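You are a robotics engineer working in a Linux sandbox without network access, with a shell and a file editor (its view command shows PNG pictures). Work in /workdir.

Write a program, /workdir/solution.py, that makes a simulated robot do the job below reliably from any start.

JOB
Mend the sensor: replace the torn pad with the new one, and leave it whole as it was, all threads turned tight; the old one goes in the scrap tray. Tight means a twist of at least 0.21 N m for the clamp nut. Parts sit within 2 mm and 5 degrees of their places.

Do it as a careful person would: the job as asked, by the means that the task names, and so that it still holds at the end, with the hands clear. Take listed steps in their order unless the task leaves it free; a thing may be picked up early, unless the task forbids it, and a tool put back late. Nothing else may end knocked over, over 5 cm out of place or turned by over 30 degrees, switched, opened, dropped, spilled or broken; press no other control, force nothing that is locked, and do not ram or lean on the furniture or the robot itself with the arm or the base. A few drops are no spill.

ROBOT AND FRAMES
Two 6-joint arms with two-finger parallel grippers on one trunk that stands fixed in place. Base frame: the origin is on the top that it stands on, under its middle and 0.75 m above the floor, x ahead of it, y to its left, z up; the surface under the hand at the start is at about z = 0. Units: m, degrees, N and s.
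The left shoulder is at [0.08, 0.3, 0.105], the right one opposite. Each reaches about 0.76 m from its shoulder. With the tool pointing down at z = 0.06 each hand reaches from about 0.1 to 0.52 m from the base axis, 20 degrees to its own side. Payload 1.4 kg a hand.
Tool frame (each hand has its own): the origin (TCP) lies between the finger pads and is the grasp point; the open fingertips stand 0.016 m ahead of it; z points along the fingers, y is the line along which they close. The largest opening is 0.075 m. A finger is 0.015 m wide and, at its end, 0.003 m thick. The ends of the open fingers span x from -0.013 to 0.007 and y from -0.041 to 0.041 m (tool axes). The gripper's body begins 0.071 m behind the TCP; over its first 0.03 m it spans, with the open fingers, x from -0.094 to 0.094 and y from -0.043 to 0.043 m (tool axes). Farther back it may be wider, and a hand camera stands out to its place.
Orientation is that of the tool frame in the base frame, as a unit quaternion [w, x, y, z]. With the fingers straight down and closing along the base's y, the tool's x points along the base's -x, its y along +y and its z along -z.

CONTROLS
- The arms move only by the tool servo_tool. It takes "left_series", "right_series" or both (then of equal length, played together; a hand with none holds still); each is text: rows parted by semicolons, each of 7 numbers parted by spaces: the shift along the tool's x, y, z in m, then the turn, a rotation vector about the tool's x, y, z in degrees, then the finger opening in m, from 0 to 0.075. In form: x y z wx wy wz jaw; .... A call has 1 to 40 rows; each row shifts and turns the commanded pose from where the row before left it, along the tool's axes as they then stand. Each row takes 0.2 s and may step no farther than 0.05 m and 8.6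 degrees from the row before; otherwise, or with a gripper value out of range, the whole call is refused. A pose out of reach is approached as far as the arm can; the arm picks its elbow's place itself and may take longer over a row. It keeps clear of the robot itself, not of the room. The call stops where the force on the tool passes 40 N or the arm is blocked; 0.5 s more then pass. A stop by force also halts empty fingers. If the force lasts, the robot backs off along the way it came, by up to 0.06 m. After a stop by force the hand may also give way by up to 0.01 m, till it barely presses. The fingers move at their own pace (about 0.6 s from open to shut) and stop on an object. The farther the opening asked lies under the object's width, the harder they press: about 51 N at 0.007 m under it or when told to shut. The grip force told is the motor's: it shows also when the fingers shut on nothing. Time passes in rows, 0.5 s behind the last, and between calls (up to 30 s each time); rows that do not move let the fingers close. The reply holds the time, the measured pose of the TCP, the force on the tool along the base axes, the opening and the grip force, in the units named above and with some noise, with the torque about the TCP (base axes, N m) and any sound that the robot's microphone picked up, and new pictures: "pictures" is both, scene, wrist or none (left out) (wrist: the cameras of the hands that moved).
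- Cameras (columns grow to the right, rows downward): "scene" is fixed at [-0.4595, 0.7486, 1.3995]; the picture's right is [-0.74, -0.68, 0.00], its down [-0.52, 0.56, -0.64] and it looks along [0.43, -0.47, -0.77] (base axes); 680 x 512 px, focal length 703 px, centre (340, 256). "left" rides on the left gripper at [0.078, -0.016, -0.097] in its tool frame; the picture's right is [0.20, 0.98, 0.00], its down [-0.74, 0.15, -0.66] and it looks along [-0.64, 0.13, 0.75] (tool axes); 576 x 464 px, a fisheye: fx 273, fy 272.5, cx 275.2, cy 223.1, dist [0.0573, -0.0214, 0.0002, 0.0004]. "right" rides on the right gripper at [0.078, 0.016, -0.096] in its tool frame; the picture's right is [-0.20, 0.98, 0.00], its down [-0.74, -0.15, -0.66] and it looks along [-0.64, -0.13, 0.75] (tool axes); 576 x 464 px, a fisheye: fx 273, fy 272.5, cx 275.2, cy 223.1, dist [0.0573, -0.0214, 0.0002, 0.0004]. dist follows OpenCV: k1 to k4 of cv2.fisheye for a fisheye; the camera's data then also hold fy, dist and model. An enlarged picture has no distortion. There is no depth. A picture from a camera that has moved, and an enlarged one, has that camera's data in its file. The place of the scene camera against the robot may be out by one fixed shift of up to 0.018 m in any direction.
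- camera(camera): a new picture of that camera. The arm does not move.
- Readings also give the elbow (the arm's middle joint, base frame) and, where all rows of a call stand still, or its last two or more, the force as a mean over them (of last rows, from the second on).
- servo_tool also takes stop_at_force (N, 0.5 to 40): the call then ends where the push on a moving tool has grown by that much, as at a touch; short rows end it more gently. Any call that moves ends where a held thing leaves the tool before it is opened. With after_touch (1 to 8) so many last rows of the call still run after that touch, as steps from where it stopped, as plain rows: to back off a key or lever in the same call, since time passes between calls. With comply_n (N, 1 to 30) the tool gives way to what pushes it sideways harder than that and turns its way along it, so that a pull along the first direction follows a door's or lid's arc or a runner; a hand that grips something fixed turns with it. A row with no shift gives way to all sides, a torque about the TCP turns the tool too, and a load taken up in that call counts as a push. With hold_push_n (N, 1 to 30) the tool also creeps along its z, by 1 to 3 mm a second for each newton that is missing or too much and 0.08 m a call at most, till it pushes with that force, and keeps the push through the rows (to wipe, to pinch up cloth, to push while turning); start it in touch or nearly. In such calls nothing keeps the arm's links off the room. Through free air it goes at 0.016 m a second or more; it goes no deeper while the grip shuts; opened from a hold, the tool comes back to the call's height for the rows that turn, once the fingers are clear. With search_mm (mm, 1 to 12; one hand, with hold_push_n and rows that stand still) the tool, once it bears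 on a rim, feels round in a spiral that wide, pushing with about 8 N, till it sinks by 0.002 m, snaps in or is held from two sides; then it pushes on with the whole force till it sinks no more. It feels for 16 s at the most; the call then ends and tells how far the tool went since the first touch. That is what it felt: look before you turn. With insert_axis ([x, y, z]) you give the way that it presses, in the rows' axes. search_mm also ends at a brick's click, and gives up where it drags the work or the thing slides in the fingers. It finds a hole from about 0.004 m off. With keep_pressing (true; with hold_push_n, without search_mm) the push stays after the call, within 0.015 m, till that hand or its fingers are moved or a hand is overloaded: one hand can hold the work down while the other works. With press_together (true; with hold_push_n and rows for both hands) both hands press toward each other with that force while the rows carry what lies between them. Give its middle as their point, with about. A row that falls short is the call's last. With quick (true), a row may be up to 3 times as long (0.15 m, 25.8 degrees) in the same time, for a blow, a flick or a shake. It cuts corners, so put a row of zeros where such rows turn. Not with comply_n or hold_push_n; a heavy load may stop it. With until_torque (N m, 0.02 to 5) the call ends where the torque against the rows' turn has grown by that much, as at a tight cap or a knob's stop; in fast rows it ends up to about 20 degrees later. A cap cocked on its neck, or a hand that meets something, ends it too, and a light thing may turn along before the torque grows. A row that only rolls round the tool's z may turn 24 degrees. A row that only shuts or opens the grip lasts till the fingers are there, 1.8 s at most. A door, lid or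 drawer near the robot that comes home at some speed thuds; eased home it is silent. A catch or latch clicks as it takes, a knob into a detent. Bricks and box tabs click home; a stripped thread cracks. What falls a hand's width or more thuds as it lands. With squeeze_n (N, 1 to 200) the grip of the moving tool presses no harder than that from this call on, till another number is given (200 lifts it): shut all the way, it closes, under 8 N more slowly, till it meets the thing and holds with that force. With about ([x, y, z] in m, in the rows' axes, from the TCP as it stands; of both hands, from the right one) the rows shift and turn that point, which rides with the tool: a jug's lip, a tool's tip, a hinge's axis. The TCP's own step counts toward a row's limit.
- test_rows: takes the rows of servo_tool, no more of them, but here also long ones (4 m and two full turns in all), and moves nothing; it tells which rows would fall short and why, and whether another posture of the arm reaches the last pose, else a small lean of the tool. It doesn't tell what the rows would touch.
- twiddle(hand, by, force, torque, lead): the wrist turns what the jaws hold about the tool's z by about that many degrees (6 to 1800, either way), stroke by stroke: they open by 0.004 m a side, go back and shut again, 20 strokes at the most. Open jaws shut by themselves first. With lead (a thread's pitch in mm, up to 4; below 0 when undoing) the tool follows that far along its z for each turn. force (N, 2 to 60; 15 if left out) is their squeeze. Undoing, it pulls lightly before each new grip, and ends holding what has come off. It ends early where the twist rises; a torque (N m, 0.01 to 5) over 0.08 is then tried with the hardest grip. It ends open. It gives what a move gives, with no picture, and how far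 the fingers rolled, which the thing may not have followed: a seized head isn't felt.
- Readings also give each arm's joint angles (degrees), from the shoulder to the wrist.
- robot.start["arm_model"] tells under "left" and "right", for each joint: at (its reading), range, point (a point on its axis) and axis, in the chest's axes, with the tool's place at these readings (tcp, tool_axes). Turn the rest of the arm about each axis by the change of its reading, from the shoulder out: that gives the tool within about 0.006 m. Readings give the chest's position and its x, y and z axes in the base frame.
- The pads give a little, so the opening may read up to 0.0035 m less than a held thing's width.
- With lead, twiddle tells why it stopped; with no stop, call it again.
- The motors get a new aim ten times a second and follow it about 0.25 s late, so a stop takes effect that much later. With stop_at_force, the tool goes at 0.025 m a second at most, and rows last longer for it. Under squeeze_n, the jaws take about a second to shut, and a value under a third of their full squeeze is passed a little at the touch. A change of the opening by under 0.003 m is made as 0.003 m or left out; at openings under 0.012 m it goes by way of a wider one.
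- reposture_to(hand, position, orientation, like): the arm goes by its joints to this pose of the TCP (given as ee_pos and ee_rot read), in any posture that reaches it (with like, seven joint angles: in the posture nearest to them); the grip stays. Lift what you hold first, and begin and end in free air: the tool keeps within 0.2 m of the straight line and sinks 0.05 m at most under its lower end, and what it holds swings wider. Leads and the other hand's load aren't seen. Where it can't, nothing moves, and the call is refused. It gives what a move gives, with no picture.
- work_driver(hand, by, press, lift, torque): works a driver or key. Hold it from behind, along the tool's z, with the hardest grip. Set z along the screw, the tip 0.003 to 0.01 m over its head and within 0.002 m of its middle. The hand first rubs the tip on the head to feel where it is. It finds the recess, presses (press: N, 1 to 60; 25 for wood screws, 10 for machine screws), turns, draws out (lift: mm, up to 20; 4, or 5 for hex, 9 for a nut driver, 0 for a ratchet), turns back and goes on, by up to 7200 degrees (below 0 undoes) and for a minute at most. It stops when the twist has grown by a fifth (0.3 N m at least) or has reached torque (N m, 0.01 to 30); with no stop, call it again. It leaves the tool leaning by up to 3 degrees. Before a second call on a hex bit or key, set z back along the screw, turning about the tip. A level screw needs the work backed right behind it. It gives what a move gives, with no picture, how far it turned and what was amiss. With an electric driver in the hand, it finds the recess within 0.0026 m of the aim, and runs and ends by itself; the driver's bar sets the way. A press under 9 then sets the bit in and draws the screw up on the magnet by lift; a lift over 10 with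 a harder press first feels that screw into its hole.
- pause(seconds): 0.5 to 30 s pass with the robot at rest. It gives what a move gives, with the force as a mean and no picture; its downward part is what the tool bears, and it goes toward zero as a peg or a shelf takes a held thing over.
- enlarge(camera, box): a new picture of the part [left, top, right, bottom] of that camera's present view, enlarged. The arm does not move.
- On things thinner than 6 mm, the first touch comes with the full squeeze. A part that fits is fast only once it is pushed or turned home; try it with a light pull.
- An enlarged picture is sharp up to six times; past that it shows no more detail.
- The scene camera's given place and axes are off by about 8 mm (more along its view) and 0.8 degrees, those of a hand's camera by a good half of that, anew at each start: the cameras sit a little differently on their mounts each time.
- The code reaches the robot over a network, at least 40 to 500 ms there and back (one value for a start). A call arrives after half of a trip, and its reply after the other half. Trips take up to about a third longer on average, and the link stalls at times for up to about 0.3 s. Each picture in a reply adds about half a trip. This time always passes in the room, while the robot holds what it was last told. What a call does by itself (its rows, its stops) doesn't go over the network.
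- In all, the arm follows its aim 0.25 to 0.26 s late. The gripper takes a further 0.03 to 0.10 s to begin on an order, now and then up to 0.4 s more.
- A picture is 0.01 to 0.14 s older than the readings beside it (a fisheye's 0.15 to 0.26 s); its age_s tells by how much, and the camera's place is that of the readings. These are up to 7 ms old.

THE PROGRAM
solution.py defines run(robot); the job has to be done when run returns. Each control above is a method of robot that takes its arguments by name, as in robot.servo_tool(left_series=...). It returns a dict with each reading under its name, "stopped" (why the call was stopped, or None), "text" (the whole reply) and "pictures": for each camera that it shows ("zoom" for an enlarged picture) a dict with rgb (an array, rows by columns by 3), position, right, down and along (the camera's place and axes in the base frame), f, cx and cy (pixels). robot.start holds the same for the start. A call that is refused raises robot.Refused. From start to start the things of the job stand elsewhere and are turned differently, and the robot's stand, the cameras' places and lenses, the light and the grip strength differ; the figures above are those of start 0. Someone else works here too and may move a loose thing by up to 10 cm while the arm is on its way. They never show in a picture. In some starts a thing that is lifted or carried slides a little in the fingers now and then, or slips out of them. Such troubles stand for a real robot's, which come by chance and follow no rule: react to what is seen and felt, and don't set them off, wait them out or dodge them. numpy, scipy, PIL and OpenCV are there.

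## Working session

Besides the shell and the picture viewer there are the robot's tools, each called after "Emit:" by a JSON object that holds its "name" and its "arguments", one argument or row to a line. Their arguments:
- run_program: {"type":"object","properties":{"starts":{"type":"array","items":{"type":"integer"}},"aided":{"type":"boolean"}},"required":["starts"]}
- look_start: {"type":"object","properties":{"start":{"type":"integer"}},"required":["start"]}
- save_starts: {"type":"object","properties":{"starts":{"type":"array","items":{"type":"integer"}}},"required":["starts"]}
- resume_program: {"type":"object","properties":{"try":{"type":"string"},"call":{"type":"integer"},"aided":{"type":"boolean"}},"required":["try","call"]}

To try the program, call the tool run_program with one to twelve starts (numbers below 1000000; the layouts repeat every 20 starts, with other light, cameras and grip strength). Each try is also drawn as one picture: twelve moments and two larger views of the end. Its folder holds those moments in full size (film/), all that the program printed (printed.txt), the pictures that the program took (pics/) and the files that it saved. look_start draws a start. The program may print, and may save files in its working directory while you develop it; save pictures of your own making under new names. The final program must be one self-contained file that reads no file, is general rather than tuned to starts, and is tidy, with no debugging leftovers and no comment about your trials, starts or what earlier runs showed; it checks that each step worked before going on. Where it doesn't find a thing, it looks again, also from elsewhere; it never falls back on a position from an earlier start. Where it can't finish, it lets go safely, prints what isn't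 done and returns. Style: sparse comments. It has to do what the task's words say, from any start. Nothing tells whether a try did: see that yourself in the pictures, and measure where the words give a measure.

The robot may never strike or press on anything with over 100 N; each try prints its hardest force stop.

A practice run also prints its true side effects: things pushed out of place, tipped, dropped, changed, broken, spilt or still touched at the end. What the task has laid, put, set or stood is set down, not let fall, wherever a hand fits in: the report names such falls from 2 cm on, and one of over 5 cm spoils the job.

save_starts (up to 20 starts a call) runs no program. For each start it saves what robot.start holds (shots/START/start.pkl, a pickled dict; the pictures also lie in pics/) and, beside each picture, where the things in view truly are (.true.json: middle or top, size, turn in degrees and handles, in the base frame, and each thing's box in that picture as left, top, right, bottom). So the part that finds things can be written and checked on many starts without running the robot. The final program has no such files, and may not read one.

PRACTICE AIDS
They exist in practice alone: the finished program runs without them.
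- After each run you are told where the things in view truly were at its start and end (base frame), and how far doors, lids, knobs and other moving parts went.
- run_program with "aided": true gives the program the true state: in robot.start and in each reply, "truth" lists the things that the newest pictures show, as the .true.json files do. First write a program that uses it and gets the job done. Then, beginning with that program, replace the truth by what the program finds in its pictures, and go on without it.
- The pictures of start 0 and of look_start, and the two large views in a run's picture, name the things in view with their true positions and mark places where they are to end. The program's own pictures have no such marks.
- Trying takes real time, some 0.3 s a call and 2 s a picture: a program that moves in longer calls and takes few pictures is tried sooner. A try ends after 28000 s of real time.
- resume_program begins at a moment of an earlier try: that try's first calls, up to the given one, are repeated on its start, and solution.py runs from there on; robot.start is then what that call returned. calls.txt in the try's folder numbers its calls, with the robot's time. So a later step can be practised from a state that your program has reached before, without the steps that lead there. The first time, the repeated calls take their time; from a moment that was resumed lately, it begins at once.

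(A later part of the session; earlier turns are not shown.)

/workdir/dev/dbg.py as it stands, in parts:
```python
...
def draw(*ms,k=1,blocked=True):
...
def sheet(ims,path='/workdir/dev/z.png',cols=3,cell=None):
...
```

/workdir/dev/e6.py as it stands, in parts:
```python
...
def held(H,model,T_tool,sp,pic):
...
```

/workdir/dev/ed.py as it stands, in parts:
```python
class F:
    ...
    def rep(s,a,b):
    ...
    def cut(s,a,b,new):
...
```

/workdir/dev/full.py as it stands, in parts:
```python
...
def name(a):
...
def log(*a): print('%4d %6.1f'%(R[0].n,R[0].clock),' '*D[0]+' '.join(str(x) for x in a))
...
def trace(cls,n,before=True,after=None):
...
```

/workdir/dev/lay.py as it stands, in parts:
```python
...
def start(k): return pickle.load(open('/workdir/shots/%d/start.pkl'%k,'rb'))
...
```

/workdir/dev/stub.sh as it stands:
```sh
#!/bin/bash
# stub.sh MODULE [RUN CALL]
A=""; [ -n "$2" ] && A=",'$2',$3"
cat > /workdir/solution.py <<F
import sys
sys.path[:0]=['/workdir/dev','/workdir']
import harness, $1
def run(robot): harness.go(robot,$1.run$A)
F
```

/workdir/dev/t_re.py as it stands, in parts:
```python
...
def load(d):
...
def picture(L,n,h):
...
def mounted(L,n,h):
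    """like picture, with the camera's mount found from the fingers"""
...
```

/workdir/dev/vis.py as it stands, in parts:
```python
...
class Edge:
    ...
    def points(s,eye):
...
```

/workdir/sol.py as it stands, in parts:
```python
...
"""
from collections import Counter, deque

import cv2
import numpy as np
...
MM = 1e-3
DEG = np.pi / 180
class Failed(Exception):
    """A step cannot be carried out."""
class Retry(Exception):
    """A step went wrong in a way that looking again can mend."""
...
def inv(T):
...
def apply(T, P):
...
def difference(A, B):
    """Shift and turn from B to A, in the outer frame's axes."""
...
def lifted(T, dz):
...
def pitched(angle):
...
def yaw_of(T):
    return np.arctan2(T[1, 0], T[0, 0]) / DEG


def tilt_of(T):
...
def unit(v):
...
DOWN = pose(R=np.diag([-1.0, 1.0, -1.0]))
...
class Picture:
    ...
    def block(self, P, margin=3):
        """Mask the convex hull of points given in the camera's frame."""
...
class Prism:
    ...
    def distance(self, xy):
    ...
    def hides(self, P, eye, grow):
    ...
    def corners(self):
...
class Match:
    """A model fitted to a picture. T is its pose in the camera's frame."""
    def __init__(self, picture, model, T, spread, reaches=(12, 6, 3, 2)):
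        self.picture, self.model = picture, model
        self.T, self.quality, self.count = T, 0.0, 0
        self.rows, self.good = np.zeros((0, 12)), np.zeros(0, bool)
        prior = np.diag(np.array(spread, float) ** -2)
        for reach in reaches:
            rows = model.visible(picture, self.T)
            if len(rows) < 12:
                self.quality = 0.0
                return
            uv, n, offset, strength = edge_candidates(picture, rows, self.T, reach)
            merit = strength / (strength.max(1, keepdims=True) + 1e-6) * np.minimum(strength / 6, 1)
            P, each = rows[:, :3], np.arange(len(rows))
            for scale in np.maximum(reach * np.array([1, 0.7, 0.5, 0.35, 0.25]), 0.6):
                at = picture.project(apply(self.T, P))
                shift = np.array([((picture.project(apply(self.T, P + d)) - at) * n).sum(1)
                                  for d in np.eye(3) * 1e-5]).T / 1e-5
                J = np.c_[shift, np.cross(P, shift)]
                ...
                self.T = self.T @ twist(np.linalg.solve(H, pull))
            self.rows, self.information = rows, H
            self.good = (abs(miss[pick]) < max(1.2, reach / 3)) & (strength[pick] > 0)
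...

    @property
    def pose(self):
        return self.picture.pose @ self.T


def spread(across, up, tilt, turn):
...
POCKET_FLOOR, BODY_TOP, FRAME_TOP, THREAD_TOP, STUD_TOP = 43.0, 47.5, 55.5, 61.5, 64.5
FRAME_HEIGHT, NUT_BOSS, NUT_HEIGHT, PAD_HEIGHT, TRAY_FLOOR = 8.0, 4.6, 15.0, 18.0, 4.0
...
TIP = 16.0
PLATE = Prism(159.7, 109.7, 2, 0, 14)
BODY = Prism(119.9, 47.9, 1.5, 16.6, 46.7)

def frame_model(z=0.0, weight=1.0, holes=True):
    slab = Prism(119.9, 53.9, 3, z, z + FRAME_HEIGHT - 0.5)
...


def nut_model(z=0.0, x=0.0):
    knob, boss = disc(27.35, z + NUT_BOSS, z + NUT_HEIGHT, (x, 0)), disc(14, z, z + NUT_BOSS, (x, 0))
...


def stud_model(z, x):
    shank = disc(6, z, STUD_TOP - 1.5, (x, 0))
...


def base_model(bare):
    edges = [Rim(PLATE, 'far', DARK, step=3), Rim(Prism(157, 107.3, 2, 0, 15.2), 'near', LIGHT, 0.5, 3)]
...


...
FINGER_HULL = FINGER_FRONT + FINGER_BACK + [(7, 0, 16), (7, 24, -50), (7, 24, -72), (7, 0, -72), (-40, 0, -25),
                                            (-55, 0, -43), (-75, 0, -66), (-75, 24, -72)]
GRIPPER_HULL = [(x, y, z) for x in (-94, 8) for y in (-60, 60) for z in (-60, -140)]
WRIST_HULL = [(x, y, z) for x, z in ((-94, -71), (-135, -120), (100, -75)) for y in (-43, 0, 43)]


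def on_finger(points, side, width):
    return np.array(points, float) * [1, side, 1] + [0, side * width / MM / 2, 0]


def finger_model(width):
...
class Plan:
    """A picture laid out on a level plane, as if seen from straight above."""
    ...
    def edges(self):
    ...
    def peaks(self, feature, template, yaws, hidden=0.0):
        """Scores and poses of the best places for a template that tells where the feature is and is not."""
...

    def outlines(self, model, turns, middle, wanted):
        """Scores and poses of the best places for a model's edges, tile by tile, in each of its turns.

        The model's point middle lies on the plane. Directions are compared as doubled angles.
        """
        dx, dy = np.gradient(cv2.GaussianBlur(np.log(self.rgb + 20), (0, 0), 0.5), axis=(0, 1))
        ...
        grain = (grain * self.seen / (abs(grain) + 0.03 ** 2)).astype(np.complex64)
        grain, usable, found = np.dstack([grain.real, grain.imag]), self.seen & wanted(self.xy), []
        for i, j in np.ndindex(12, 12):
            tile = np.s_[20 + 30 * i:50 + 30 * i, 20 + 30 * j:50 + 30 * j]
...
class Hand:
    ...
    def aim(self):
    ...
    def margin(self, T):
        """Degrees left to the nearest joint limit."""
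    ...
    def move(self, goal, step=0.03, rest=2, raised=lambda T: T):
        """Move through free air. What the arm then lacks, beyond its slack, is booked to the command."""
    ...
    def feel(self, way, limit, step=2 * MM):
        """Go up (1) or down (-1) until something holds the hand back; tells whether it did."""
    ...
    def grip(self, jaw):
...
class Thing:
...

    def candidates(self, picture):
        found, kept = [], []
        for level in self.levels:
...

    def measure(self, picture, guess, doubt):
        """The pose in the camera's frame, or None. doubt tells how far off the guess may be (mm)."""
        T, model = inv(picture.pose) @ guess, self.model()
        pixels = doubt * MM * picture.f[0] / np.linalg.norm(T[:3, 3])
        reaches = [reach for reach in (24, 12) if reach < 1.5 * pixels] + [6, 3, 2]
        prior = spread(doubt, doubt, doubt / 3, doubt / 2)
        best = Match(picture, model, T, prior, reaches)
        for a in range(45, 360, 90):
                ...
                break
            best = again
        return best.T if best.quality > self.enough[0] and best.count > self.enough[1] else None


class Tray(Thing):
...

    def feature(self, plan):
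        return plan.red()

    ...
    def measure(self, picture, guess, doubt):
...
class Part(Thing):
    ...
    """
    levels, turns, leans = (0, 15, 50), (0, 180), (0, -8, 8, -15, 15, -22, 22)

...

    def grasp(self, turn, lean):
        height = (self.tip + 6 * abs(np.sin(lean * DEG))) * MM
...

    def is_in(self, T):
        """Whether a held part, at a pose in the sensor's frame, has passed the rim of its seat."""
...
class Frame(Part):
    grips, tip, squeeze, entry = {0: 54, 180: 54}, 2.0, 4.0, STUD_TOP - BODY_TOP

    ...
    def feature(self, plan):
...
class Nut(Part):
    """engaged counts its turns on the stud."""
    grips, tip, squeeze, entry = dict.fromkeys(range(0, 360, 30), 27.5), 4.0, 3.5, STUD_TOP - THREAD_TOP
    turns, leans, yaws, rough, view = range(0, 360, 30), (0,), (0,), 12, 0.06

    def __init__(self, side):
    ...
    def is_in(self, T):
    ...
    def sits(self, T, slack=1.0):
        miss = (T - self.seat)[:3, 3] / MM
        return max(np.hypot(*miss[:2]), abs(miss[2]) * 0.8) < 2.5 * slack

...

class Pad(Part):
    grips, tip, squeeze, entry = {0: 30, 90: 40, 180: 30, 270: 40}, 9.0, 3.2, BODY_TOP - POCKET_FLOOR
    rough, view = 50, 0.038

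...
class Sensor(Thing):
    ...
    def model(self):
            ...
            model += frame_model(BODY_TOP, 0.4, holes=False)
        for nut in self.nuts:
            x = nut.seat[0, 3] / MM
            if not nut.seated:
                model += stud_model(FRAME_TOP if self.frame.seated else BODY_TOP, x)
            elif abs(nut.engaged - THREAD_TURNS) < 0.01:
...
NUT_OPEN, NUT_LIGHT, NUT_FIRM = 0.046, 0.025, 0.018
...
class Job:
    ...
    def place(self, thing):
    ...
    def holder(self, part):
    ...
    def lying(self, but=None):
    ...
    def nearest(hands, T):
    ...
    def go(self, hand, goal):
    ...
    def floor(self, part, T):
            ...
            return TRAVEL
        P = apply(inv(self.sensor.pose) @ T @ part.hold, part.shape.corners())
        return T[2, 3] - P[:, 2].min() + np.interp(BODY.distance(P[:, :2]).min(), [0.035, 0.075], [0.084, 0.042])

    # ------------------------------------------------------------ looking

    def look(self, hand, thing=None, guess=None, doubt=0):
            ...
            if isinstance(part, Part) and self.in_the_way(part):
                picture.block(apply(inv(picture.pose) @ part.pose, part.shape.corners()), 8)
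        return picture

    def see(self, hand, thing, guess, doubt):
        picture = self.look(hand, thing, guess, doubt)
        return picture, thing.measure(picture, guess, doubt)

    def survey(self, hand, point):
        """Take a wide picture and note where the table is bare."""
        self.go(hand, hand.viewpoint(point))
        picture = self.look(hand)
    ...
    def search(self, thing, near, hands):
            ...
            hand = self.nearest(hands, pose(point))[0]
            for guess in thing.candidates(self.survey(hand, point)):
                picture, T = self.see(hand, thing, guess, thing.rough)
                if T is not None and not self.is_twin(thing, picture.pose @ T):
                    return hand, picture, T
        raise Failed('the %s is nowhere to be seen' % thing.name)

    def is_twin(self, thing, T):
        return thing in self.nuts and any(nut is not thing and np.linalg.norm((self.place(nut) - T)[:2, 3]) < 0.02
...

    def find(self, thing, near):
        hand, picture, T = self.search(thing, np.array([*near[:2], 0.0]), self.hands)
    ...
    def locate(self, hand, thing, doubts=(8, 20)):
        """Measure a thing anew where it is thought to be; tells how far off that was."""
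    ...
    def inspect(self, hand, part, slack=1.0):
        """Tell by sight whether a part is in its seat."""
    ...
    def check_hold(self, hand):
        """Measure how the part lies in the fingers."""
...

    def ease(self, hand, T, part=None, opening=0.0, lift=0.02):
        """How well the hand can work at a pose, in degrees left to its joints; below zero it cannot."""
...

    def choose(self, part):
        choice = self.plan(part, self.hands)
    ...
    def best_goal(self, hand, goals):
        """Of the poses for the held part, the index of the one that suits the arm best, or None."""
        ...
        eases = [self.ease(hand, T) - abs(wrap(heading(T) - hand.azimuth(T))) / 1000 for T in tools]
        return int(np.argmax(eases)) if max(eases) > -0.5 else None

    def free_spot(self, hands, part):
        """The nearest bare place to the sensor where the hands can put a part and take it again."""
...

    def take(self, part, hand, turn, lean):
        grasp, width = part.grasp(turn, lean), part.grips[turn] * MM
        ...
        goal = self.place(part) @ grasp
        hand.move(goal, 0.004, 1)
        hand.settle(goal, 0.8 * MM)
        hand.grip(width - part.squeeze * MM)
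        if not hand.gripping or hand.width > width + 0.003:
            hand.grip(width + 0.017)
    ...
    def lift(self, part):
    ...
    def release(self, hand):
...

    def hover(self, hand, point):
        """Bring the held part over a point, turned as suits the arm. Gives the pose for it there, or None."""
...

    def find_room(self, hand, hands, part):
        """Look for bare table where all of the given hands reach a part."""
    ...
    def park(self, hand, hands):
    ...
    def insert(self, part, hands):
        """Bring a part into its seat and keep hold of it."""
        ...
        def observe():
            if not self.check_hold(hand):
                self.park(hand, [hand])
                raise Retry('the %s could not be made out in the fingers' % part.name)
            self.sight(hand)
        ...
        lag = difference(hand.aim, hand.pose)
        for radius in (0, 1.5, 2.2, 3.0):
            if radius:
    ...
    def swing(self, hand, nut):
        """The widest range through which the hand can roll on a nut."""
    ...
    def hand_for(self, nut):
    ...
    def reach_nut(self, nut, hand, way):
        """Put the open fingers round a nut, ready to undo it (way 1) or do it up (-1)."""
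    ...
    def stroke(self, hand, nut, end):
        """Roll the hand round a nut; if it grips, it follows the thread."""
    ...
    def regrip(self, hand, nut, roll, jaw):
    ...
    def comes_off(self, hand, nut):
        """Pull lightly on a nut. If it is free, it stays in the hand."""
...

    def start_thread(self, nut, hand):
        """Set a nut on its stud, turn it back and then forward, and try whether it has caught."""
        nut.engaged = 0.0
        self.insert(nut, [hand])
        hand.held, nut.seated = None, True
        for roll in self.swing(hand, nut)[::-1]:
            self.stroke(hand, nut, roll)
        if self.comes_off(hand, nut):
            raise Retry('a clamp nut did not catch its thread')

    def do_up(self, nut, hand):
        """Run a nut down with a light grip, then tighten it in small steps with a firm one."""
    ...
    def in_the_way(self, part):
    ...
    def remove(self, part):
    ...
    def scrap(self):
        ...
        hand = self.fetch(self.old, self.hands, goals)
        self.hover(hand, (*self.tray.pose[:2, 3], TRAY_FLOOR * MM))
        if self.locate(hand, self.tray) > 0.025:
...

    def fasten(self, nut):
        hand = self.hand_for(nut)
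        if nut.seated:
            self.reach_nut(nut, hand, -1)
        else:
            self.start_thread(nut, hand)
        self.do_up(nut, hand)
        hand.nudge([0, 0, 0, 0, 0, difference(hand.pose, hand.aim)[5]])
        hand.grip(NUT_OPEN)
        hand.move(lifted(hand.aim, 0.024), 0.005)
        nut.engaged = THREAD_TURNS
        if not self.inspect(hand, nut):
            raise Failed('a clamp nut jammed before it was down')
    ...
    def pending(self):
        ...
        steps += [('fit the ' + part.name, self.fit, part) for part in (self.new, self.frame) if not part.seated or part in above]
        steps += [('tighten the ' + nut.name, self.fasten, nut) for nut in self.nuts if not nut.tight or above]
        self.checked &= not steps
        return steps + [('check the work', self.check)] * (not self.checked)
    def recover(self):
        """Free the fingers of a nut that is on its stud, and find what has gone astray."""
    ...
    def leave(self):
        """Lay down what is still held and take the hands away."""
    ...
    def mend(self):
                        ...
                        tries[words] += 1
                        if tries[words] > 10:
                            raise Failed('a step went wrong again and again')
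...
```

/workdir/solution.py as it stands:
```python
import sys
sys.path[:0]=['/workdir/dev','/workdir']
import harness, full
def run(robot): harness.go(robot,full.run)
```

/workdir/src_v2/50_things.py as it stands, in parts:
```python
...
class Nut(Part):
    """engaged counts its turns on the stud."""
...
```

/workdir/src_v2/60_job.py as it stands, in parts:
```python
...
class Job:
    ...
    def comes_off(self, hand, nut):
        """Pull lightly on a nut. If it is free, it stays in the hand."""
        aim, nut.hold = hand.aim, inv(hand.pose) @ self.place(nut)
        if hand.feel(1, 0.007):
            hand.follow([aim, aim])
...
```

View /workdir/dev/z.png

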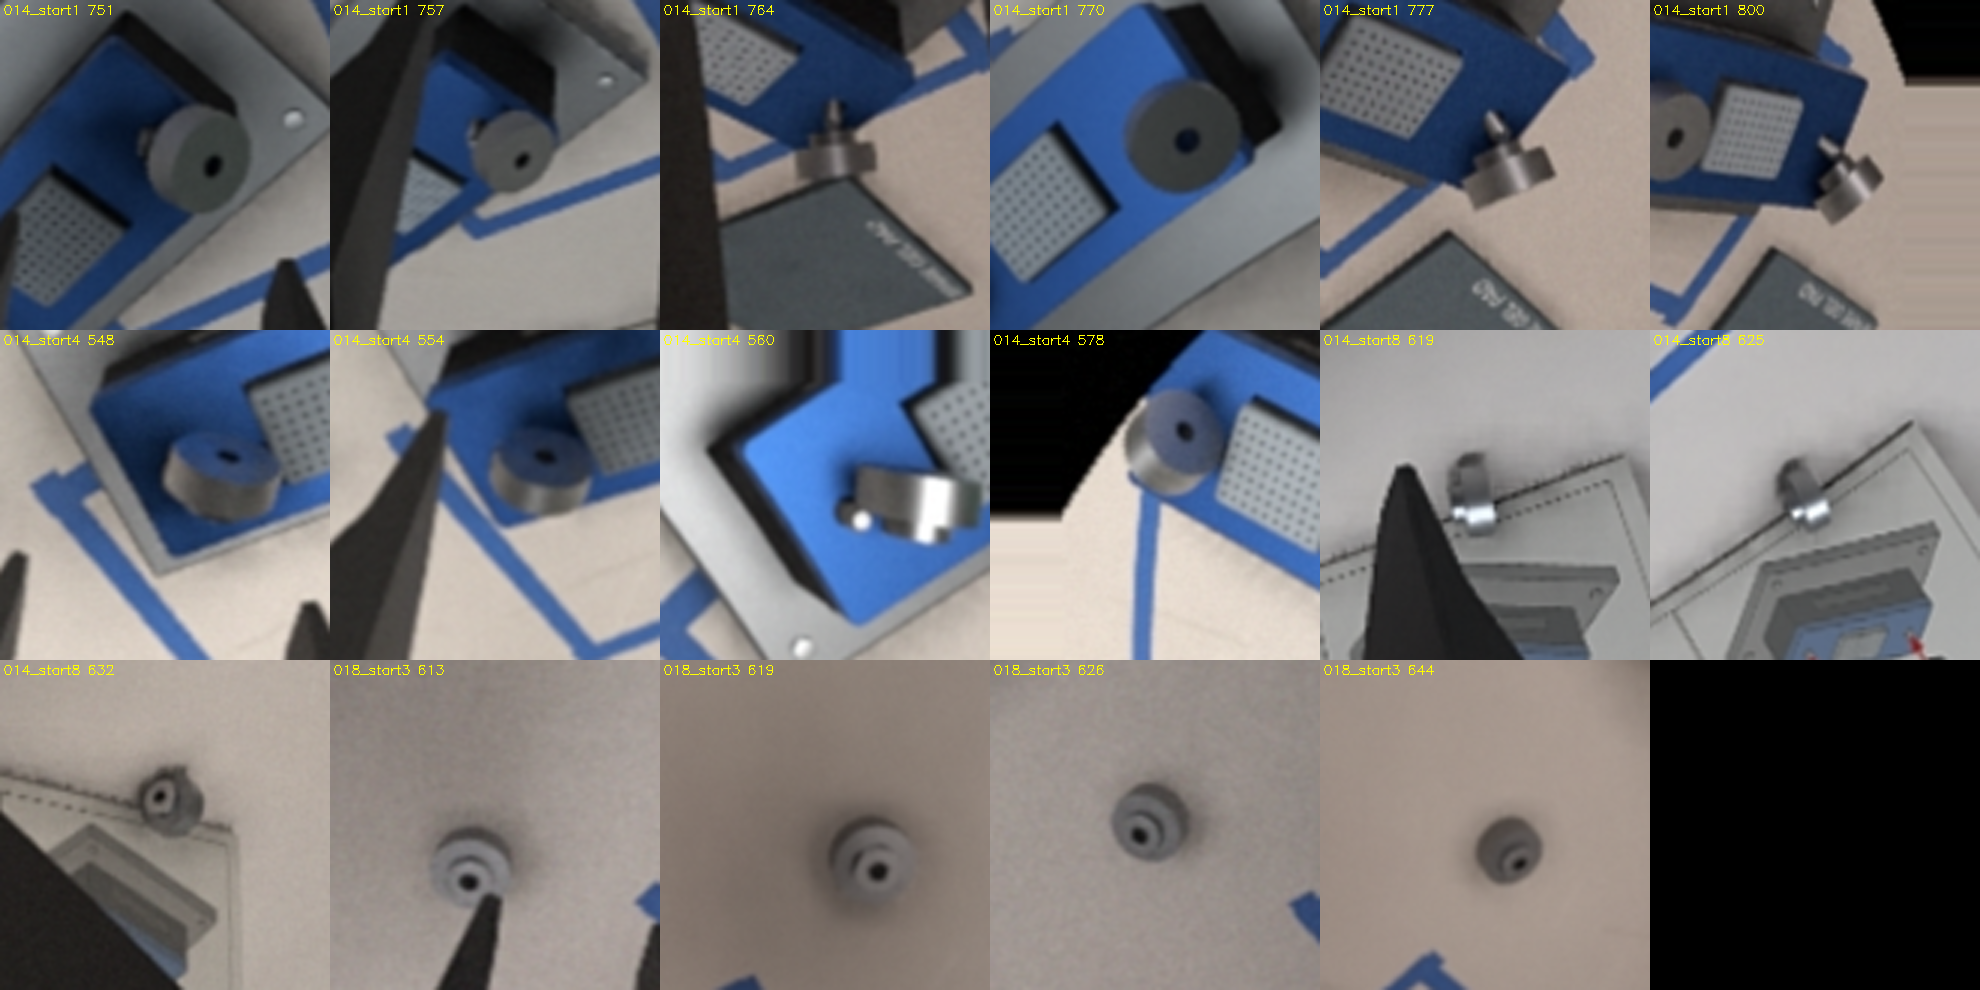

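```bash
cd /workdir; cat > /tmp/e4.py <<'E'
import sys; sys.path.insert(0,'/workdir/dev')
from ed import F
with F('10_geometry.py') as f:
    f.rep("from collections import Counter, deque\n","from collections import Counter, deque\nfrom functools import lru_cache\n")
    f.rep("return np.arctan2(T[1, 0], T[0, 0]) / DEG","return np.arctan2(T[1, 0] - T[0, 1], T[0, 0] + T[1, 1]) / DEG")
with F('20_vision.py') as f:
    f.rep("""        self.T, self.quality, self.count = T, 0.0, 0
        self.rows, self.good = np.zeros((0, 12)), np.zeros(0, bool)
""","""        self.T, self.quality, self.count = T, 0.0, 0
        self.rows, self.good = np.zeros((0, 12)), np.zeros(0, bool)
""")
    f.rep("self.rows, self.information = rows, H","self.rows = rows")
    f.rep("""    @property
    def pose(self):
        return self.picture.pose @ self.T
""","""    @property
    def score(self):
        return self.rows[:, 10] @ (3 * self.good - 2) if self.quality else -np.inf
""")
with F('30_models.py') as f:
    for n in ('frame_model','nut_model','stud_model','base_model'): f.rep('def '+n,'@lru_cache\ndef '+n)
    f.cut("WRIST_HULL =","\n\n\ndef on_finger","""WRIST = np.array([(x, y, z) for y in np.linspace(-43, 43, 5)
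                  for x, z in [(-135, -120), (-115, -95)] + [(x, -71) for x in np.linspace(-94, 94, 9)]]) * MM""")
with F('50_things.py') as f:
    f.cut("    def candidates(self, picture):\n        found, kept","    def measure(self, picture, guess, doubt):",'''    def candidates(self, picture, sensor):
        found = []
        for level in self.levels:
            plan = Plan(picture, level * MM + self.shape.top)
            found += [(score, lifted(T, -self.shape.top))
                      for score, T in plan.peaks(self.feature(plan), self.template, self.yaws)]
        return self.distinct(picture, found)

    def distinct(self, picture, found):
        """Of scored poses, the best four that lie apart in the picture."""
        kept = []
        for _, T in sorted(found, key=lambda item: -item[0]):
            ray = unit(self.middle(T) - picture.pose[:3, 3])
            if len(kept) < 4 and all(np.linalg.norm(ray - other) > 0.04 for _, other in kept):
                kept.append((T, ray))
        return [T for T, _ in kept]

''')
    f.rep('''        """The pose in the camera's frame, or None. doubt tells how far off the guess may be (mm)."""
        T, model =''','''        """The pose in the camera's frame, or None. doubt tells how far off the guess may be (mm)."""
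        best = self.match(picture, guess, doubt)
        return best.T if best.quality > self.enough[0] and best.count > self.enough[1] else None

    def match(self, picture, guess, doubt):
        T, model =''')
    f.rep('''            best = again
        return best.T if best.quality > self.enough[0] and best.count > self.enough[1] else None
''','''            best = again
        return best
''')
    f.cut("    def grasp(self, turn, lean):","    def is_in(self, T):",'''    def grasps(self):
        """Poses of the tool on the part, each with the part's width there and a worth."""
        for lean in self.leans:
            for turn, width in self.grips.items():
                tips = pose((0, 0, (self.tip + 6 * abs(np.sin(lean * DEG))) * MM), yaw=turn) @ pitched(lean)
                yield tips @ DOWN @ pose((0, 0, -TIP * MM)), width * MM, 1 / (1 + abs(lean) / 12) / width

    @property
    def slant(self):
        """The angle between the held part's axis and the hand's."""
        return tilt_of(DOWN @ self.hold)

    def lies(self):
        """The ways in which the held part may be set down on the origin, the best first."""
        yield pose()

''')
    f.rep("    levels, turns, leans = (0, 15, 50), (0, 180), (0, -8, 8, -15, 15, -22, 22)","    levels, turns, leans, most_slant = (0, 15, 50), (0, 180), (0, -8, 8, -15, 15, -22, 22), 30")
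    f.rep("{0: 54, 180: 54}, 2.0,","{0: 54, 180: 54}, 1.5,")
    f.rep('''27.5), 4.0, 3.5, STUD_TOP - THREAD_TOP
    turns, leans, yaws, rough, view = range(0, 360, 30), (0,), (0,), 12, 0.06
''','''27.5), 3.0, 3.5, STUD_TOP - THREAD_TOP
    turns, leans, most_slant, rough, view, enough = range(0, 360, 30), (0,), 7, 12, 0.06, (0.74, 35)
    rests = [pose(), pitched(180)] + [pose(yaw=yaw) @ pitched(tilt) for tilt in (39, 90) for yaw in range(0, 360, 30)]
''')
    f.rep("return max(np.hypot(*miss[:2]), abs(miss[2]) * 0.8) < 2.5 * slack","return max(np.hypot(*miss[:2]), abs(miss[2]) * 0.8, tilt_of(T) / 5) < 2.5 * slack")
    f.cut("    def feature(self, plan):\n        return plan.edges() * 1.6","\n\nclass Pad(Part):",'''    def outlines(self, picture, height, centre, radius):
        return Plan(picture, height).outlines(self.model(), self.rests, self.middle(pose()), centre[:2], radius)

    def candidates(self, picture, sensor):
        on_top = self.outlines(picture, (FRAME_TOP + 12) * MM, sensor.pose[:3, 3], 0.075)
        return self.distinct(picture, on_top + self.outlines(picture, 0.018, picture.pose[:3, 3], 0.28))

    def match(self, picture, guess, doubt):
        """A loose nut may lie otherwise than guessed. Its turn about its own axis stays that of the guess."""
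        best, middle = super().match(picture, guess, doubt), self.middle(guess)
        if best.quality < 0.92 and not self.seated:
            found = self.outlines(picture, middle[2], middle, 0.012 + doubt * MM)
            for _, T in sorted(found, key=lambda item: -item[0])[:6]:
                other = Match(picture, self.model(), inv(picture.pose) @ T, spread(6, 6, 15, 1), (12, 12, 6, 3, 2))
                best = other if other.score > best.score + 3 else best
        best.T = best.T @ pose(yaw=-yaw_of(inv(guess) @ picture.pose @ best.T))
        return best

    @property
    def tipped(self):
        return not self.seated and tilt_of(self.pose) > 20

    def grasps(self):
        """A nut that has tipped over is taken with the hand leaning toward its top."""
        if not self.tipped:
            yield from super().grasps()
            return
        middle, upset = self.middle(self.pose), tilt_of(self.pose) > 150
        height = (middle[2] - apply(self.pose, self.shape.corners())[:, 2].min()) / MM
        for yaw in range(0, 360, 20) if upset else [np.arctan2(self.pose[1, 2], self.pose[0, 2]) / DEG]:
            for lean in range(38, 33 if upset else -12, -3):
                depth = min((height - 2 - 6 * abs(np.sin(lean * DEG))) / np.cos(lean * DEG), 7)
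                for turn in (0, 180):
                    T = pose(middle, yaw=yaw) @ pitched(lean) @ pose(yaw=turn) @ DOWN @ pose((0, 0, (depth - TIP) * MM))
                    yield inv(self.pose) @ T, self.grips[0] * MM, np.exp(lean / 25)

    def lies(self):
        """What the hand cannot set upright, it sets down less tipped than it was."""
        for tilt in range(0, int(min(self.slant, 106)) + 1, 3):
            for way in {tilt, -tilt}:
                T = pose(R=(inv(self.hold) @ pitched(way) @ self.hold)[:3, :3])
                yield pose((*-self.middle(T)[:2], -apply(T, self.shape.corners())[:, 2].min())) @ T
''')
    f.rep('''    def candidates(self, picture):
        """Places that tile''','''    def candidates(self, picture, sensor):
        """Places that tile''')
with F('35_search.py') as f:
    f.rep("def outlines(self, model, turns, middle, wanted):","def outlines(self, model, turns, middle, centre, radius):")
    f.rep('''"""Scores and poses of the best places for a model's edges, tile by tile, in each of its turns.

        The model's point middle lies on the plane. Directions are compared as doubled angles.
''','''"""Scores and poses of the best places for a model's edges within a circle, for each tile and turn.

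        The model's point middle lies on the plane. Directions are compared as doubled angles.
        Views from the side are left out, since any straight edges pass for them.
''')
    f.rep("""        grain, usable, found = np.dstack([grain.real, grain.imag]), self.seen & wanted(self.xy), []
""","""        grain, found = np.dstack([grain.real, grain.imag]), []
        usable = self.seen & (np.linalg.norm(self.xy - centre, axis=-1) < radius)
""")
with F('60_job.py') as f:
    f.cut("        P = apply(inv(self.sensor.pose) @ T @ part.hold, part.shape.corners())\n        return T[2, 3] - P","\n    # ------------------------------------------------------------ looking",
'''        P = apply(inv(self.sensor.pose) @ T, np.vstack([apply(part.hold, part.shape.corners()), WRIST]))
        return T[2, 3] + (np.interp(BODY.distance(P[:, :2]), [0.035, 0.075], [0.084, 0.042]) - P[:, 2]).max()
''')
    f.rep('''                picture.block(apply(inv(picture.pose) @ part.pose, part.shape.corners()), 8)
        return picture
''','''                picture.block(apply(inv(picture.pose) @ part.pose, part.shape.corners()), 8)
        if isinstance(thing, Part) and self.hidden(thing, guess, picture.pose):
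            picture.block(apply(inv(picture.pose) @ self.sensor.pose, self.sensor.shape.corners()))
        return picture

    def hidden(self, part, T, camera):
        """The share of a part at T that lies behind the sensor for a camera."""
        P, eye = apply(inv(self.sensor.pose) @ T, part.shape.corners()), (inv(self.sensor.pose) @ camera)[:3, 3]
        return self.sensor.shape.hides(P, eye, -3 * MM).mean() if P[:, 2].mean() < 0.035 else 0.0
''')
    f.rep("thing.candidates(self.survey(hand, point)):","thing.candidates(self.survey(hand, point), self.sensor):")
    f.rep('''                if T is not None and not self.is_twin(thing, picture.pose @ T):
                    return hand, picture, T''','''                if T is not None and self.is_likely(thing, picture.pose @ T):
                    return hand, picture, T''')
    f.cut("    def is_twin(self, thing, T):","    def find(self, thing, near):",'''    def is_likely(self, thing, T):
        """Rule out the other nut, and pictures of a part, which seem to float or to lie under the table."""
        if not isinstance(thing, Part):
            return True
        if thing in self.nuts and any(nut is not thing and np.linalg.norm((self.place(nut) - T)[:3, 3]) < 0.013
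                                      for nut in self.nuts):
            return False
        P = apply(inv(self.sensor.pose) @ T, thing.shape.corners())
        return -0.018 < P[:, 2].min() < (0.085 if PLATE.distance(P[:, :2]).min() < 0 else 0.03)

''')
    f.rep("if T is not None and not self.is_twin(thing, picture.pose @ T):\n                thing.pose","if T is not None and self.is_likely(thing, picture.pose @ T):\n                thing.pose")
    f.cut("    def ease(self, hand, T, part=None","    def choose(self, part):",'''    def clearance(self, points, part):
        """The least sideways distance (mm) of points from the things that reach up to them, the part aside."""
        solids = [(thing.pose, thing.shape) for thing in self.lying(part) if thing is not self.sensor]
        solids += [(self.sensor.pose, solid) for solid in [PLATE] + self.sensor.model().solids]
        gaps = [1.0]
        for T, solid in solids:
            low = points[points[:, 2] < apply(T, solid.corners())[:, 2].max()]
            gaps += list(solid.distance(apply(inv(T), low)[:, :2]))
        return min(gaps) / MM

    def ease(self, hand, T, part=None, lift=0.02):
        """How well the hand can work at a pose, in degrees left to its joints; below zero it cannot."""
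        wrist = apply(T, WRIST) - [0, 0, 0.009]
        if wrist[:, 2].min() < 0 or np.hypot(*wrist[:, :2].T).min() < 0.05 or np.linalg.norm(T[:2, 3] - hand.base) > 0.62:
            return -1.0
        ease = min(hand.margin(T) - 3, hand.margin(lifted(T, lift)) + 1, 15)
        if ease <= 0 or wrist[:, 2].min() < 0.08 and self.clearance(wrist, part) < 10:
            return -1.0
        return ease / (1 + 20 * max((wrist[:, 0] - 0.39 - np.minimum(0.6 * wrist[:, 2], 0.05)).max(), 0))

    def ease_of_taking(self, hand, T, part, width):
        ease = self.ease(hand, T, part)
        if ease > 0 and not part.seated:
            fingers = np.vstack([on_finger(FINGER_HULL, side, width + 0.017) * MM for side in (-1, 1)])
            ease = min(ease, max(self.clearance(apply(T, fingers), part), 0.1))
            ease *= 1 - 0.95 * self.hidden(part, part.pose, lifted(T, 0.03) @ hand.mount)
        return ease

    def plan(self, part, hands, goals=()):
        """The best hand, tool pose and width for taking a part to one of the goals, or None."""
        best, choice = 0.0, None
        for grasp, width, worth in part.grasps():
            for hand in self.nearest(hands, self.place(part)):
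                if 15 * worth > best:
                    ease = self.ease_of_taking(hand, self.place(part) @ grasp, part, width)
                    if goals and ease * worth > best:
                        ease = min(ease, max(self.ease(hand, goal @ grasp, part) for goal in goals))
                    if ease * worth > best:
                        best, choice = ease * worth, (hand, self.place(part) @ grasp, width)
        return choice

''')
    f.rep("return int(np.argmax(eases)) if max(eases) > -0.5 else None","return int(np.argmax(eases)) if max(eases) > -0.5 else None")
    f.cut("    def take(self, part, hand, turn, lean):","        hand.move(goal, 0.004, 1)",'''    def take(self, part, hand, goal, width):
        hand.jaw = width + 0.017
        for height in (0.045, 0.02):
            self.go(hand, lifted(goal, height))
            if part.seated:
                self.inspect(hand, part, 1.5)
            else:
                self.locate(hand, part)
            goals = [self.place(part) @ grasp for grasp, across, _ in part.grasps() if across == width]
            shifts = [np.linalg.norm(difference(T, goal) * [1, 1, 0.5, 0.07, 0.07, 0.07]) for T in goals]
            if min(shifts) > 0.02:
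                raise Retry('the %s lies otherwise than it did' % part.name)
            goal = goals[np.argmin(shifts)]
''')
    f.rep("        hand.grip(width - part.squeeze * MM)\n","        hand.grip(width - part.squeeze * MM)\n")
    f.cut("    def hover(self, hand, point):","    def find_room(",'''    def hover(self, hand, point, height):
        """Bring the held part over a point, turned as suits the arm. Gives the pose for it there, or None."""
        for lie in hand.held.lies():
            goals = [pose(point, yaw=yaw) @ lie for yaw in range(0, 360, 30)]
            best = self.best_goal(hand, goals)
            if best is not None:
                self.go(hand, lifted(goals[best], height) @ inv(hand.held.hold))
                return goals[best]
        return None

    def set_down(self, hand, point):
        """Lower the held part by touch; tells whether it came to rest at the point's height."""
        part = hand.held
        if self.hover(hand, point, 0.038) is None:
            return False
        self.check_hold(hand)
        goal = self.hover(hand, point, 0.016)
        if goal is None or not hand.feel(-1, 0.035) or (hand.pose @ part.hold - goal)[2, 3] > 0.012:
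            return False
        self.release(hand)
        self.locate(hand, part)
        return True

''')
    f.rep("self.hover(hand, (*self.tray.pose[:2, 3], TRAY_FLOOR * MM))","self.hover(hand, (*self.tray.pose[:2, 3], TRAY_FLOOR * MM), 0.038)")
    f.rep('''            if not self.check_hold(hand):
                self.park(hand, [hand])
                raise Retry('the %s could not be made out in the fingers' % part.name)''','''            if not self.check_hold(hand) or part.slant > part.most_slant:
                self.park(hand, [hand])
                raise Retry('the %s lies badly in the fingers' % part.name)''')
    f.rep("for radius in (0, 1.5, 2.2, 3.0):","for radius in (0, 1.6):")
    f.cut("    def start_thread(self, nut, hand):","    def do_up(",'''    def start_thread(self, nut, hand):
        """Turn a nut back on its stud and then forward, and try whether it has caught."""
        for roll in self.swing(hand, nut)[::-1]:
            self.stroke(hand, nut, roll)
        if self.comes_off(hand, nut):
            raise Retry('a clamp nut did not catch its thread')

''')
    f.rep('''        hand = self.hand_for(nut)
        if nut.seated:
            self.reach_nut(nut, hand, -1)
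        else:
            self.start_thread(nut, hand)
''','''        hand = self.hand_for(nut)
        if nut.seated:
            self.reach_nut(nut, hand, -1)
            self.regrip(hand, nut, self.swing(hand, nut)[1], NUT_LIGHT)
        else:
            nut.engaged = 0.0
            self.insert(nut, [hand])
            hand.held, nut.seated = None, True
        if nut.engaged < 0.7:
            self.start_thread(nut, hand)
''')
    f.rep('''    def fasten(self, nut):''','''    def stand_up(self, nut):
        hand = self.holder(nut) or self.choose(nut)[0]
        self.find_room(hand, [hand], nut)
        self.park(self.lift(nut), [hand])

    def fasten(self, nut):''')
    f.rep('''        steps += [('tighten the ' + nut.name, self.fasten, nut) for nut in self.nuts if not nut.tight or above]
''','''        for nut in self.nuts:
            steps += [('stand the %s up' % nut.name, self.stand_up, nut)] * nut.tipped
            steps += [('tighten the ' + nut.name, self.fasten, nut)] * (not nut.tight or bool(above))
''')
    f.rep("tries[words] > 10","tries[words] > 14")
E
python /tmp/e4.py; dev/build.sh; grep -n "WRIST_HULL\|\.pose @ match\|m\.pose" sol.py; python -c "import sol"
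```

```text
(no output)
```

```bash
cd /workdir; cat > /tmp/e5.py <<'E'
import sys; sys.path.insert(0,'/workdir/dev')
from ed import F
with F('50_things.py') as f:
    f.rep("np.exp(lean / 25)","np.exp(-abs(tilt - lean) / 25)")
    f.rep("middle, upset = self.middle(self.pose), tilt_of(self.pose) > 150","middle, tilt = self.middle(self.pose), tilt_of(self.pose)")
    f.rep("range(0, 360, 20) if upset else","range(0, 360, 20) if tilt > 150 else")
    f.rep("33 if upset else -12","33 if tilt > 150 else -12")
with F('60_job.py') as f:
    f.rep("np.linalg.norm((self.place(nut) - T)[:3, 3]) < 0.013","np.linalg.norm((self.place(nut) - T)[:2, 3]) < 0.017")
    f.rep("        aim, nut.hold = hand.aim, inv(hand.pose) @ self.place(nut)\n","        aim, nut.pose, nut.hold = hand.aim, self.place(nut), inv(hand.pose) @ self.place(nut)\n")
E
python /tmp/e5.py; dev/build.sh
cat > dev/t_nutq.py <<'E'
"""re-measure nominal nut pictures with the new model"""
from t_re import *
import collections
for d in sys.argv[1:]:
    L,rows=load(d); out=open('/workdir/runs/'+d+'/out.txt').read(); res=[]
    for m in re.finditer(r'^ *(\d+) .*?see (\w) clamp nut. (\d+) q ([\d.]+) .*?\[([-\d.]+) ([-\d.]+) ([-\d.]+) y([-\d.]+) t([\d.]+)\]',out,re.M):
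        n=int(m[1]); H,pic=mounted(L,n,m[2]); G=pose(np.array([float(m[k]) for k in(5,6,7)])/1000)
        nut=Nut(1); nut.seated=False
        # coarse: find with the search, since the arm correction is not at hand
        F=nut.outlines(pic,G[2,3]+.01,G[:3,3],.035); 
        if not F: continue
        G=max(F,key=lambda i:i[0])[1]
        t=time.process_time(); b=nut.match(pic,G,8); t=time.process_time()-t
        res.append((n,float(m[4]),b.quality,b.count,tilt_of(pic.pose@b.T),t))
    R=np.array(res); print(d,len(R),'old q',np.percentile(R[:,1],[0,10,50]),'new q',np.percentile(R[:,2],[0,10,50]),'count',np.percentile(R[:,3],[0,50]),'tilt',np.percentile(R[:,4],[50,90,100]),'cpu',R[:,5].mean())
    print(R[(R[:,2]<.8)|(R[:,4]>12)])
E
python dev/t_nutq.py 018_start0 018_start7 018_start13 018_start16
```

```text
018_start0 22 old q [0.89 0.91 0.96] new q [0.52 0.87 0.93] count [55.  69.5] tilt [ 1.45  3.02 97.83] cpu 0.2340162306363635
[[455.     0.91   0.52  55.    97.83   0.72]]
018_start7 22 old q [0.88 0.92 0.96] new q [0.43 0.44 0.94] count [30.  68.5] tilt [ 2.32 39.33 94.32] cpu 0.3243248998636361
[[538.     0.97   0.57  43.    39.91   0.41]
 [541.     1.     0.44  47.    36.13   0.43]
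 [544.     0.95   0.43  36.    11.21   0.66]
 [547.     0.98   0.44  47.    39.69   0.67]
 [558.     1.     0.45  30.    94.32   0.8 ]]
018_start13 29 old q [0.9  0.93 0.97] new q [0.45 0.48 0.94] count [47. 69.] tilt [ 2.51 40.19 43.07] cpu 0.21804840541379314
[[580.     0.97   0.55  56.    39.43   0.44]
 [583.     0.98   0.46  50.    40.05   0.44]
 [589.     0.95   0.48  53.    43.07   0.4 ]
 [592.     0.98   0.45  47.    40.76   0.45]
 [598.     0.98   0.49  51.    39.89   0.45]
 [601.     0.98   0.47  53.    42.65   0.43]]
018_start16 23 old q [0.94 0.97 0.99] new q [0.41 0.9  0.98] count [41. 71.] tilt [  1.24   2.45 179.27] cpu 0.18552838013043557
[[408.     0.99   0.61  63.   179.27   0.34]
 [533.     1.     0.41  41.    94.47   0.33]]
```

```bash
cd /workdir; cat > dev/t_nutq2.py <<'E'
from t_re import *
ims=[]
for d,n in (('018_start7',538),('018_start13',580),('018_start16',408),('018_start0',455)):
    L,rows=load(d); H,pic=mounted(L,n,rows[n][0]); G=pose(np.array([float(v) for v in rows[n][2][:3]])/1000)
    nut=Nut(1); nut.seated=False
    F=sorted(nut.outlines(pic,G[2,3]+.01,G[:3,3],.06),key=lambda i:-i[0])[:3]
    print(G[:3,3],[(round(float(s),2),T[:3,3].round(3).tolist(),round(tilt_of(T))) for s,T in F])
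    ims.append(draw(nut.match(pic,F[0][1],8)))
sheet(ims,cols=4,cell=480)
E
python dev/t_nutq2.py
```

```text
[0.34 0.08 0.08] [(0.54, [0.36, 0.115, 0.084], 39), (0.54, [0.342, 0.086, 0.081], 0), (0.53, [0.339, 0.092, 0.102], 180)]
[ 0.37 -0.05  0.08] [(0.63, [0.378, -0.087, 0.082], 39), (0.58, [0.369, -0.036, 0.08], 0), (0.49, [0.37, -0.045, 0.09], 90)]
[ 0.34 -0.14  0.08] [(0.5, [0.34, -0.132, 0.082], 39), (0.5, [0.341, -0.138, 0.08], 0), (0.49, [0.346, -0.139, 0.082], 39)]
[0.16 0.03 0.06] [(0.52, [0.139, 0.036, 0.063], 39), (0.5, [0.123, 0.021, 0.063], 39), (0.49, [0.121, 0.014, 0.063], 39)]
```

View /workdir/dev/z.png

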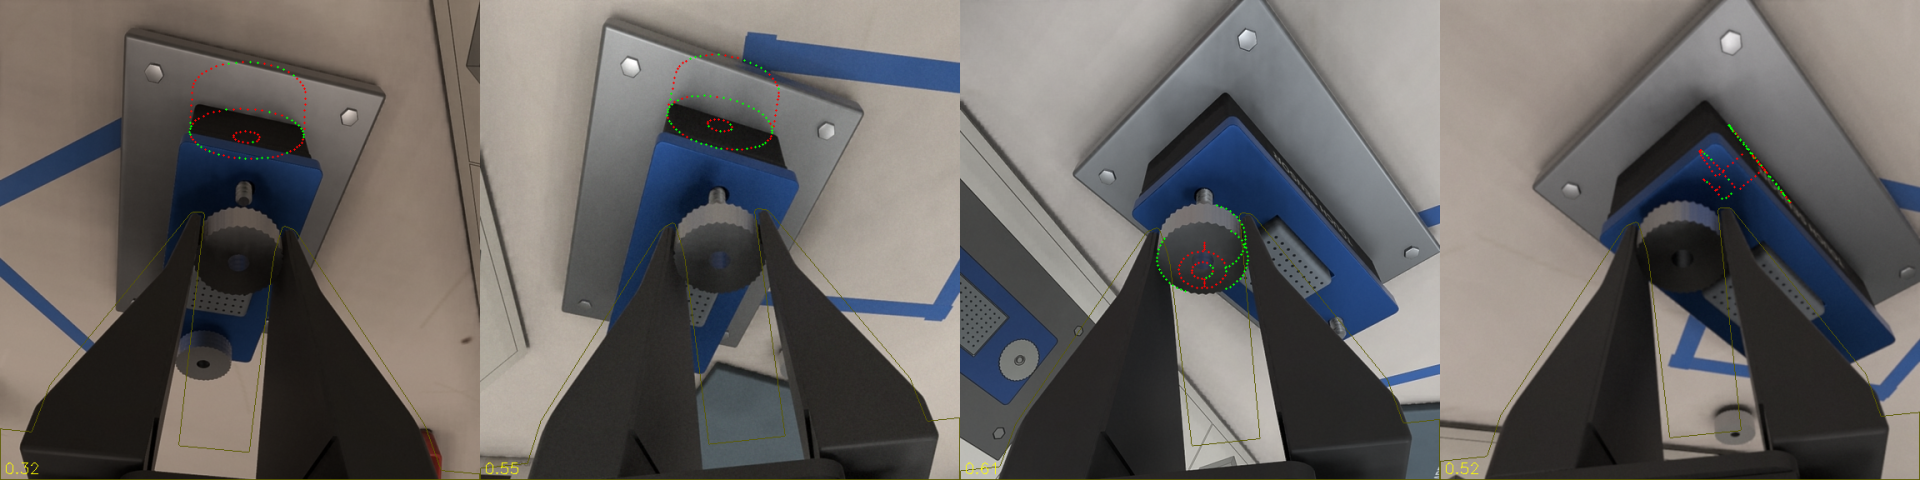

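```bash
cd /workdir; cat > dev/drops.py <<'E'
"""Dev only: lets go of a nut on purpose, in many ways, and has the program recover it."""
import sol, full, numpy as np
from full import log, name, trace
from sol import *
trace(Job,'stand_up'); trace(Job,'hover',False,lambda s,a,r:'tool '+name(a[0].aim@DOWN))
def truth(robot,job,hand):
    r=robot.camera(camera='scene')
    log('TRUTH',[(t['centre'],t['tilt']) for t in r.get('truth',[]) if t['name']=='clamp nut'])
def until(job,done,step):
    for k in range(16):
        try:
            job.recover()
            if done(): return
            step()
        except Retry as e: print('Looking again:',e)
    raise Failed('too many')
def run(robot):
    full.R[0]=robot; job=Job(robot)
    rng=np.random.default_rng(int(abs(robot.start['pictures']['scene']['rgb'].astype(float).sum()))%100000)
    until(job,lambda:job.new.pose is not None,job.prepare)
    nut=job.nuts[rng.integers(2)]
    until(job,lambda:not job.in_the_way(nut),lambda:job.remove(nut))
    for k in range(5):
        kind=['sensor','table'][k%2]; lean=rng.choice([0,0,15]) if kind=='sensor' else rng.choice([-36,36])
        log('=== DROP',k,kind,lean)
        def take():
            if kind=='table':
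                for hand in job.nearest(job.hands,nut.pose):
                    Ts=[pose(nut.middle(nut.pose),yaw=y)@pitched(lean)@DOWN@pose((0,0,(4-TIP)*MM)) for y in range(0,360,20)]
                    e=[job.ease_of_taking(hand,T,nut,.0275) for T in Ts]
                    if max(e)>5:
                        T=Ts[int(np.argmax(e))]; g=inv(nut.pose)@T; nut.grasps=lambda:[(g,.0275,1)]
                        try: return job.take(nut,hand,T,.0275)
                        finally: del nut.grasps
            job.lift(nut)
        until(job,lambda:job.holder(nut),take)
        hand=job.holder(nut)
        for _ in range(300):
            if kind=='sensor': p=apply(job.sensor.pose,[np.sign(nut.seat[0,3])*rng.uniform(0.02,.085),rng.uniform(-.06,.06),.084+.015])
            else: p=np.r_[job.free_spot([hand],nut)+rng.uniform(-.02,.02,2),.042+.015]
            T=pose(p,yaw=rng.uniform(0,360))@pitched(-lean)@DOWN@pose((0,0,(4-TIP)*MM))
            if job.ease(hand,T)>3: break
        try:
            job.go(hand,T); hand.grip(.05)
        except Retry as e: print('dropped:',e)
        robot.pause(seconds=3); t0=robot.clock
        truth(robot,job,hand)
        try:
            until(job,lambda:not nut.tipped and not job.in_the_way(nut),lambda:job.stand_up(nut))
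        except Failed as e:
            print('FAILED:',e); truth(robot,job,hand); break
        log('=== RECOVERED in %.0f s'%(robot.clock-t0),name(nut.pose)); truth(robot,job,hand)
    job.leave(); log('END')
E
dev/stub.sh drops
```

```text
(no output)
```

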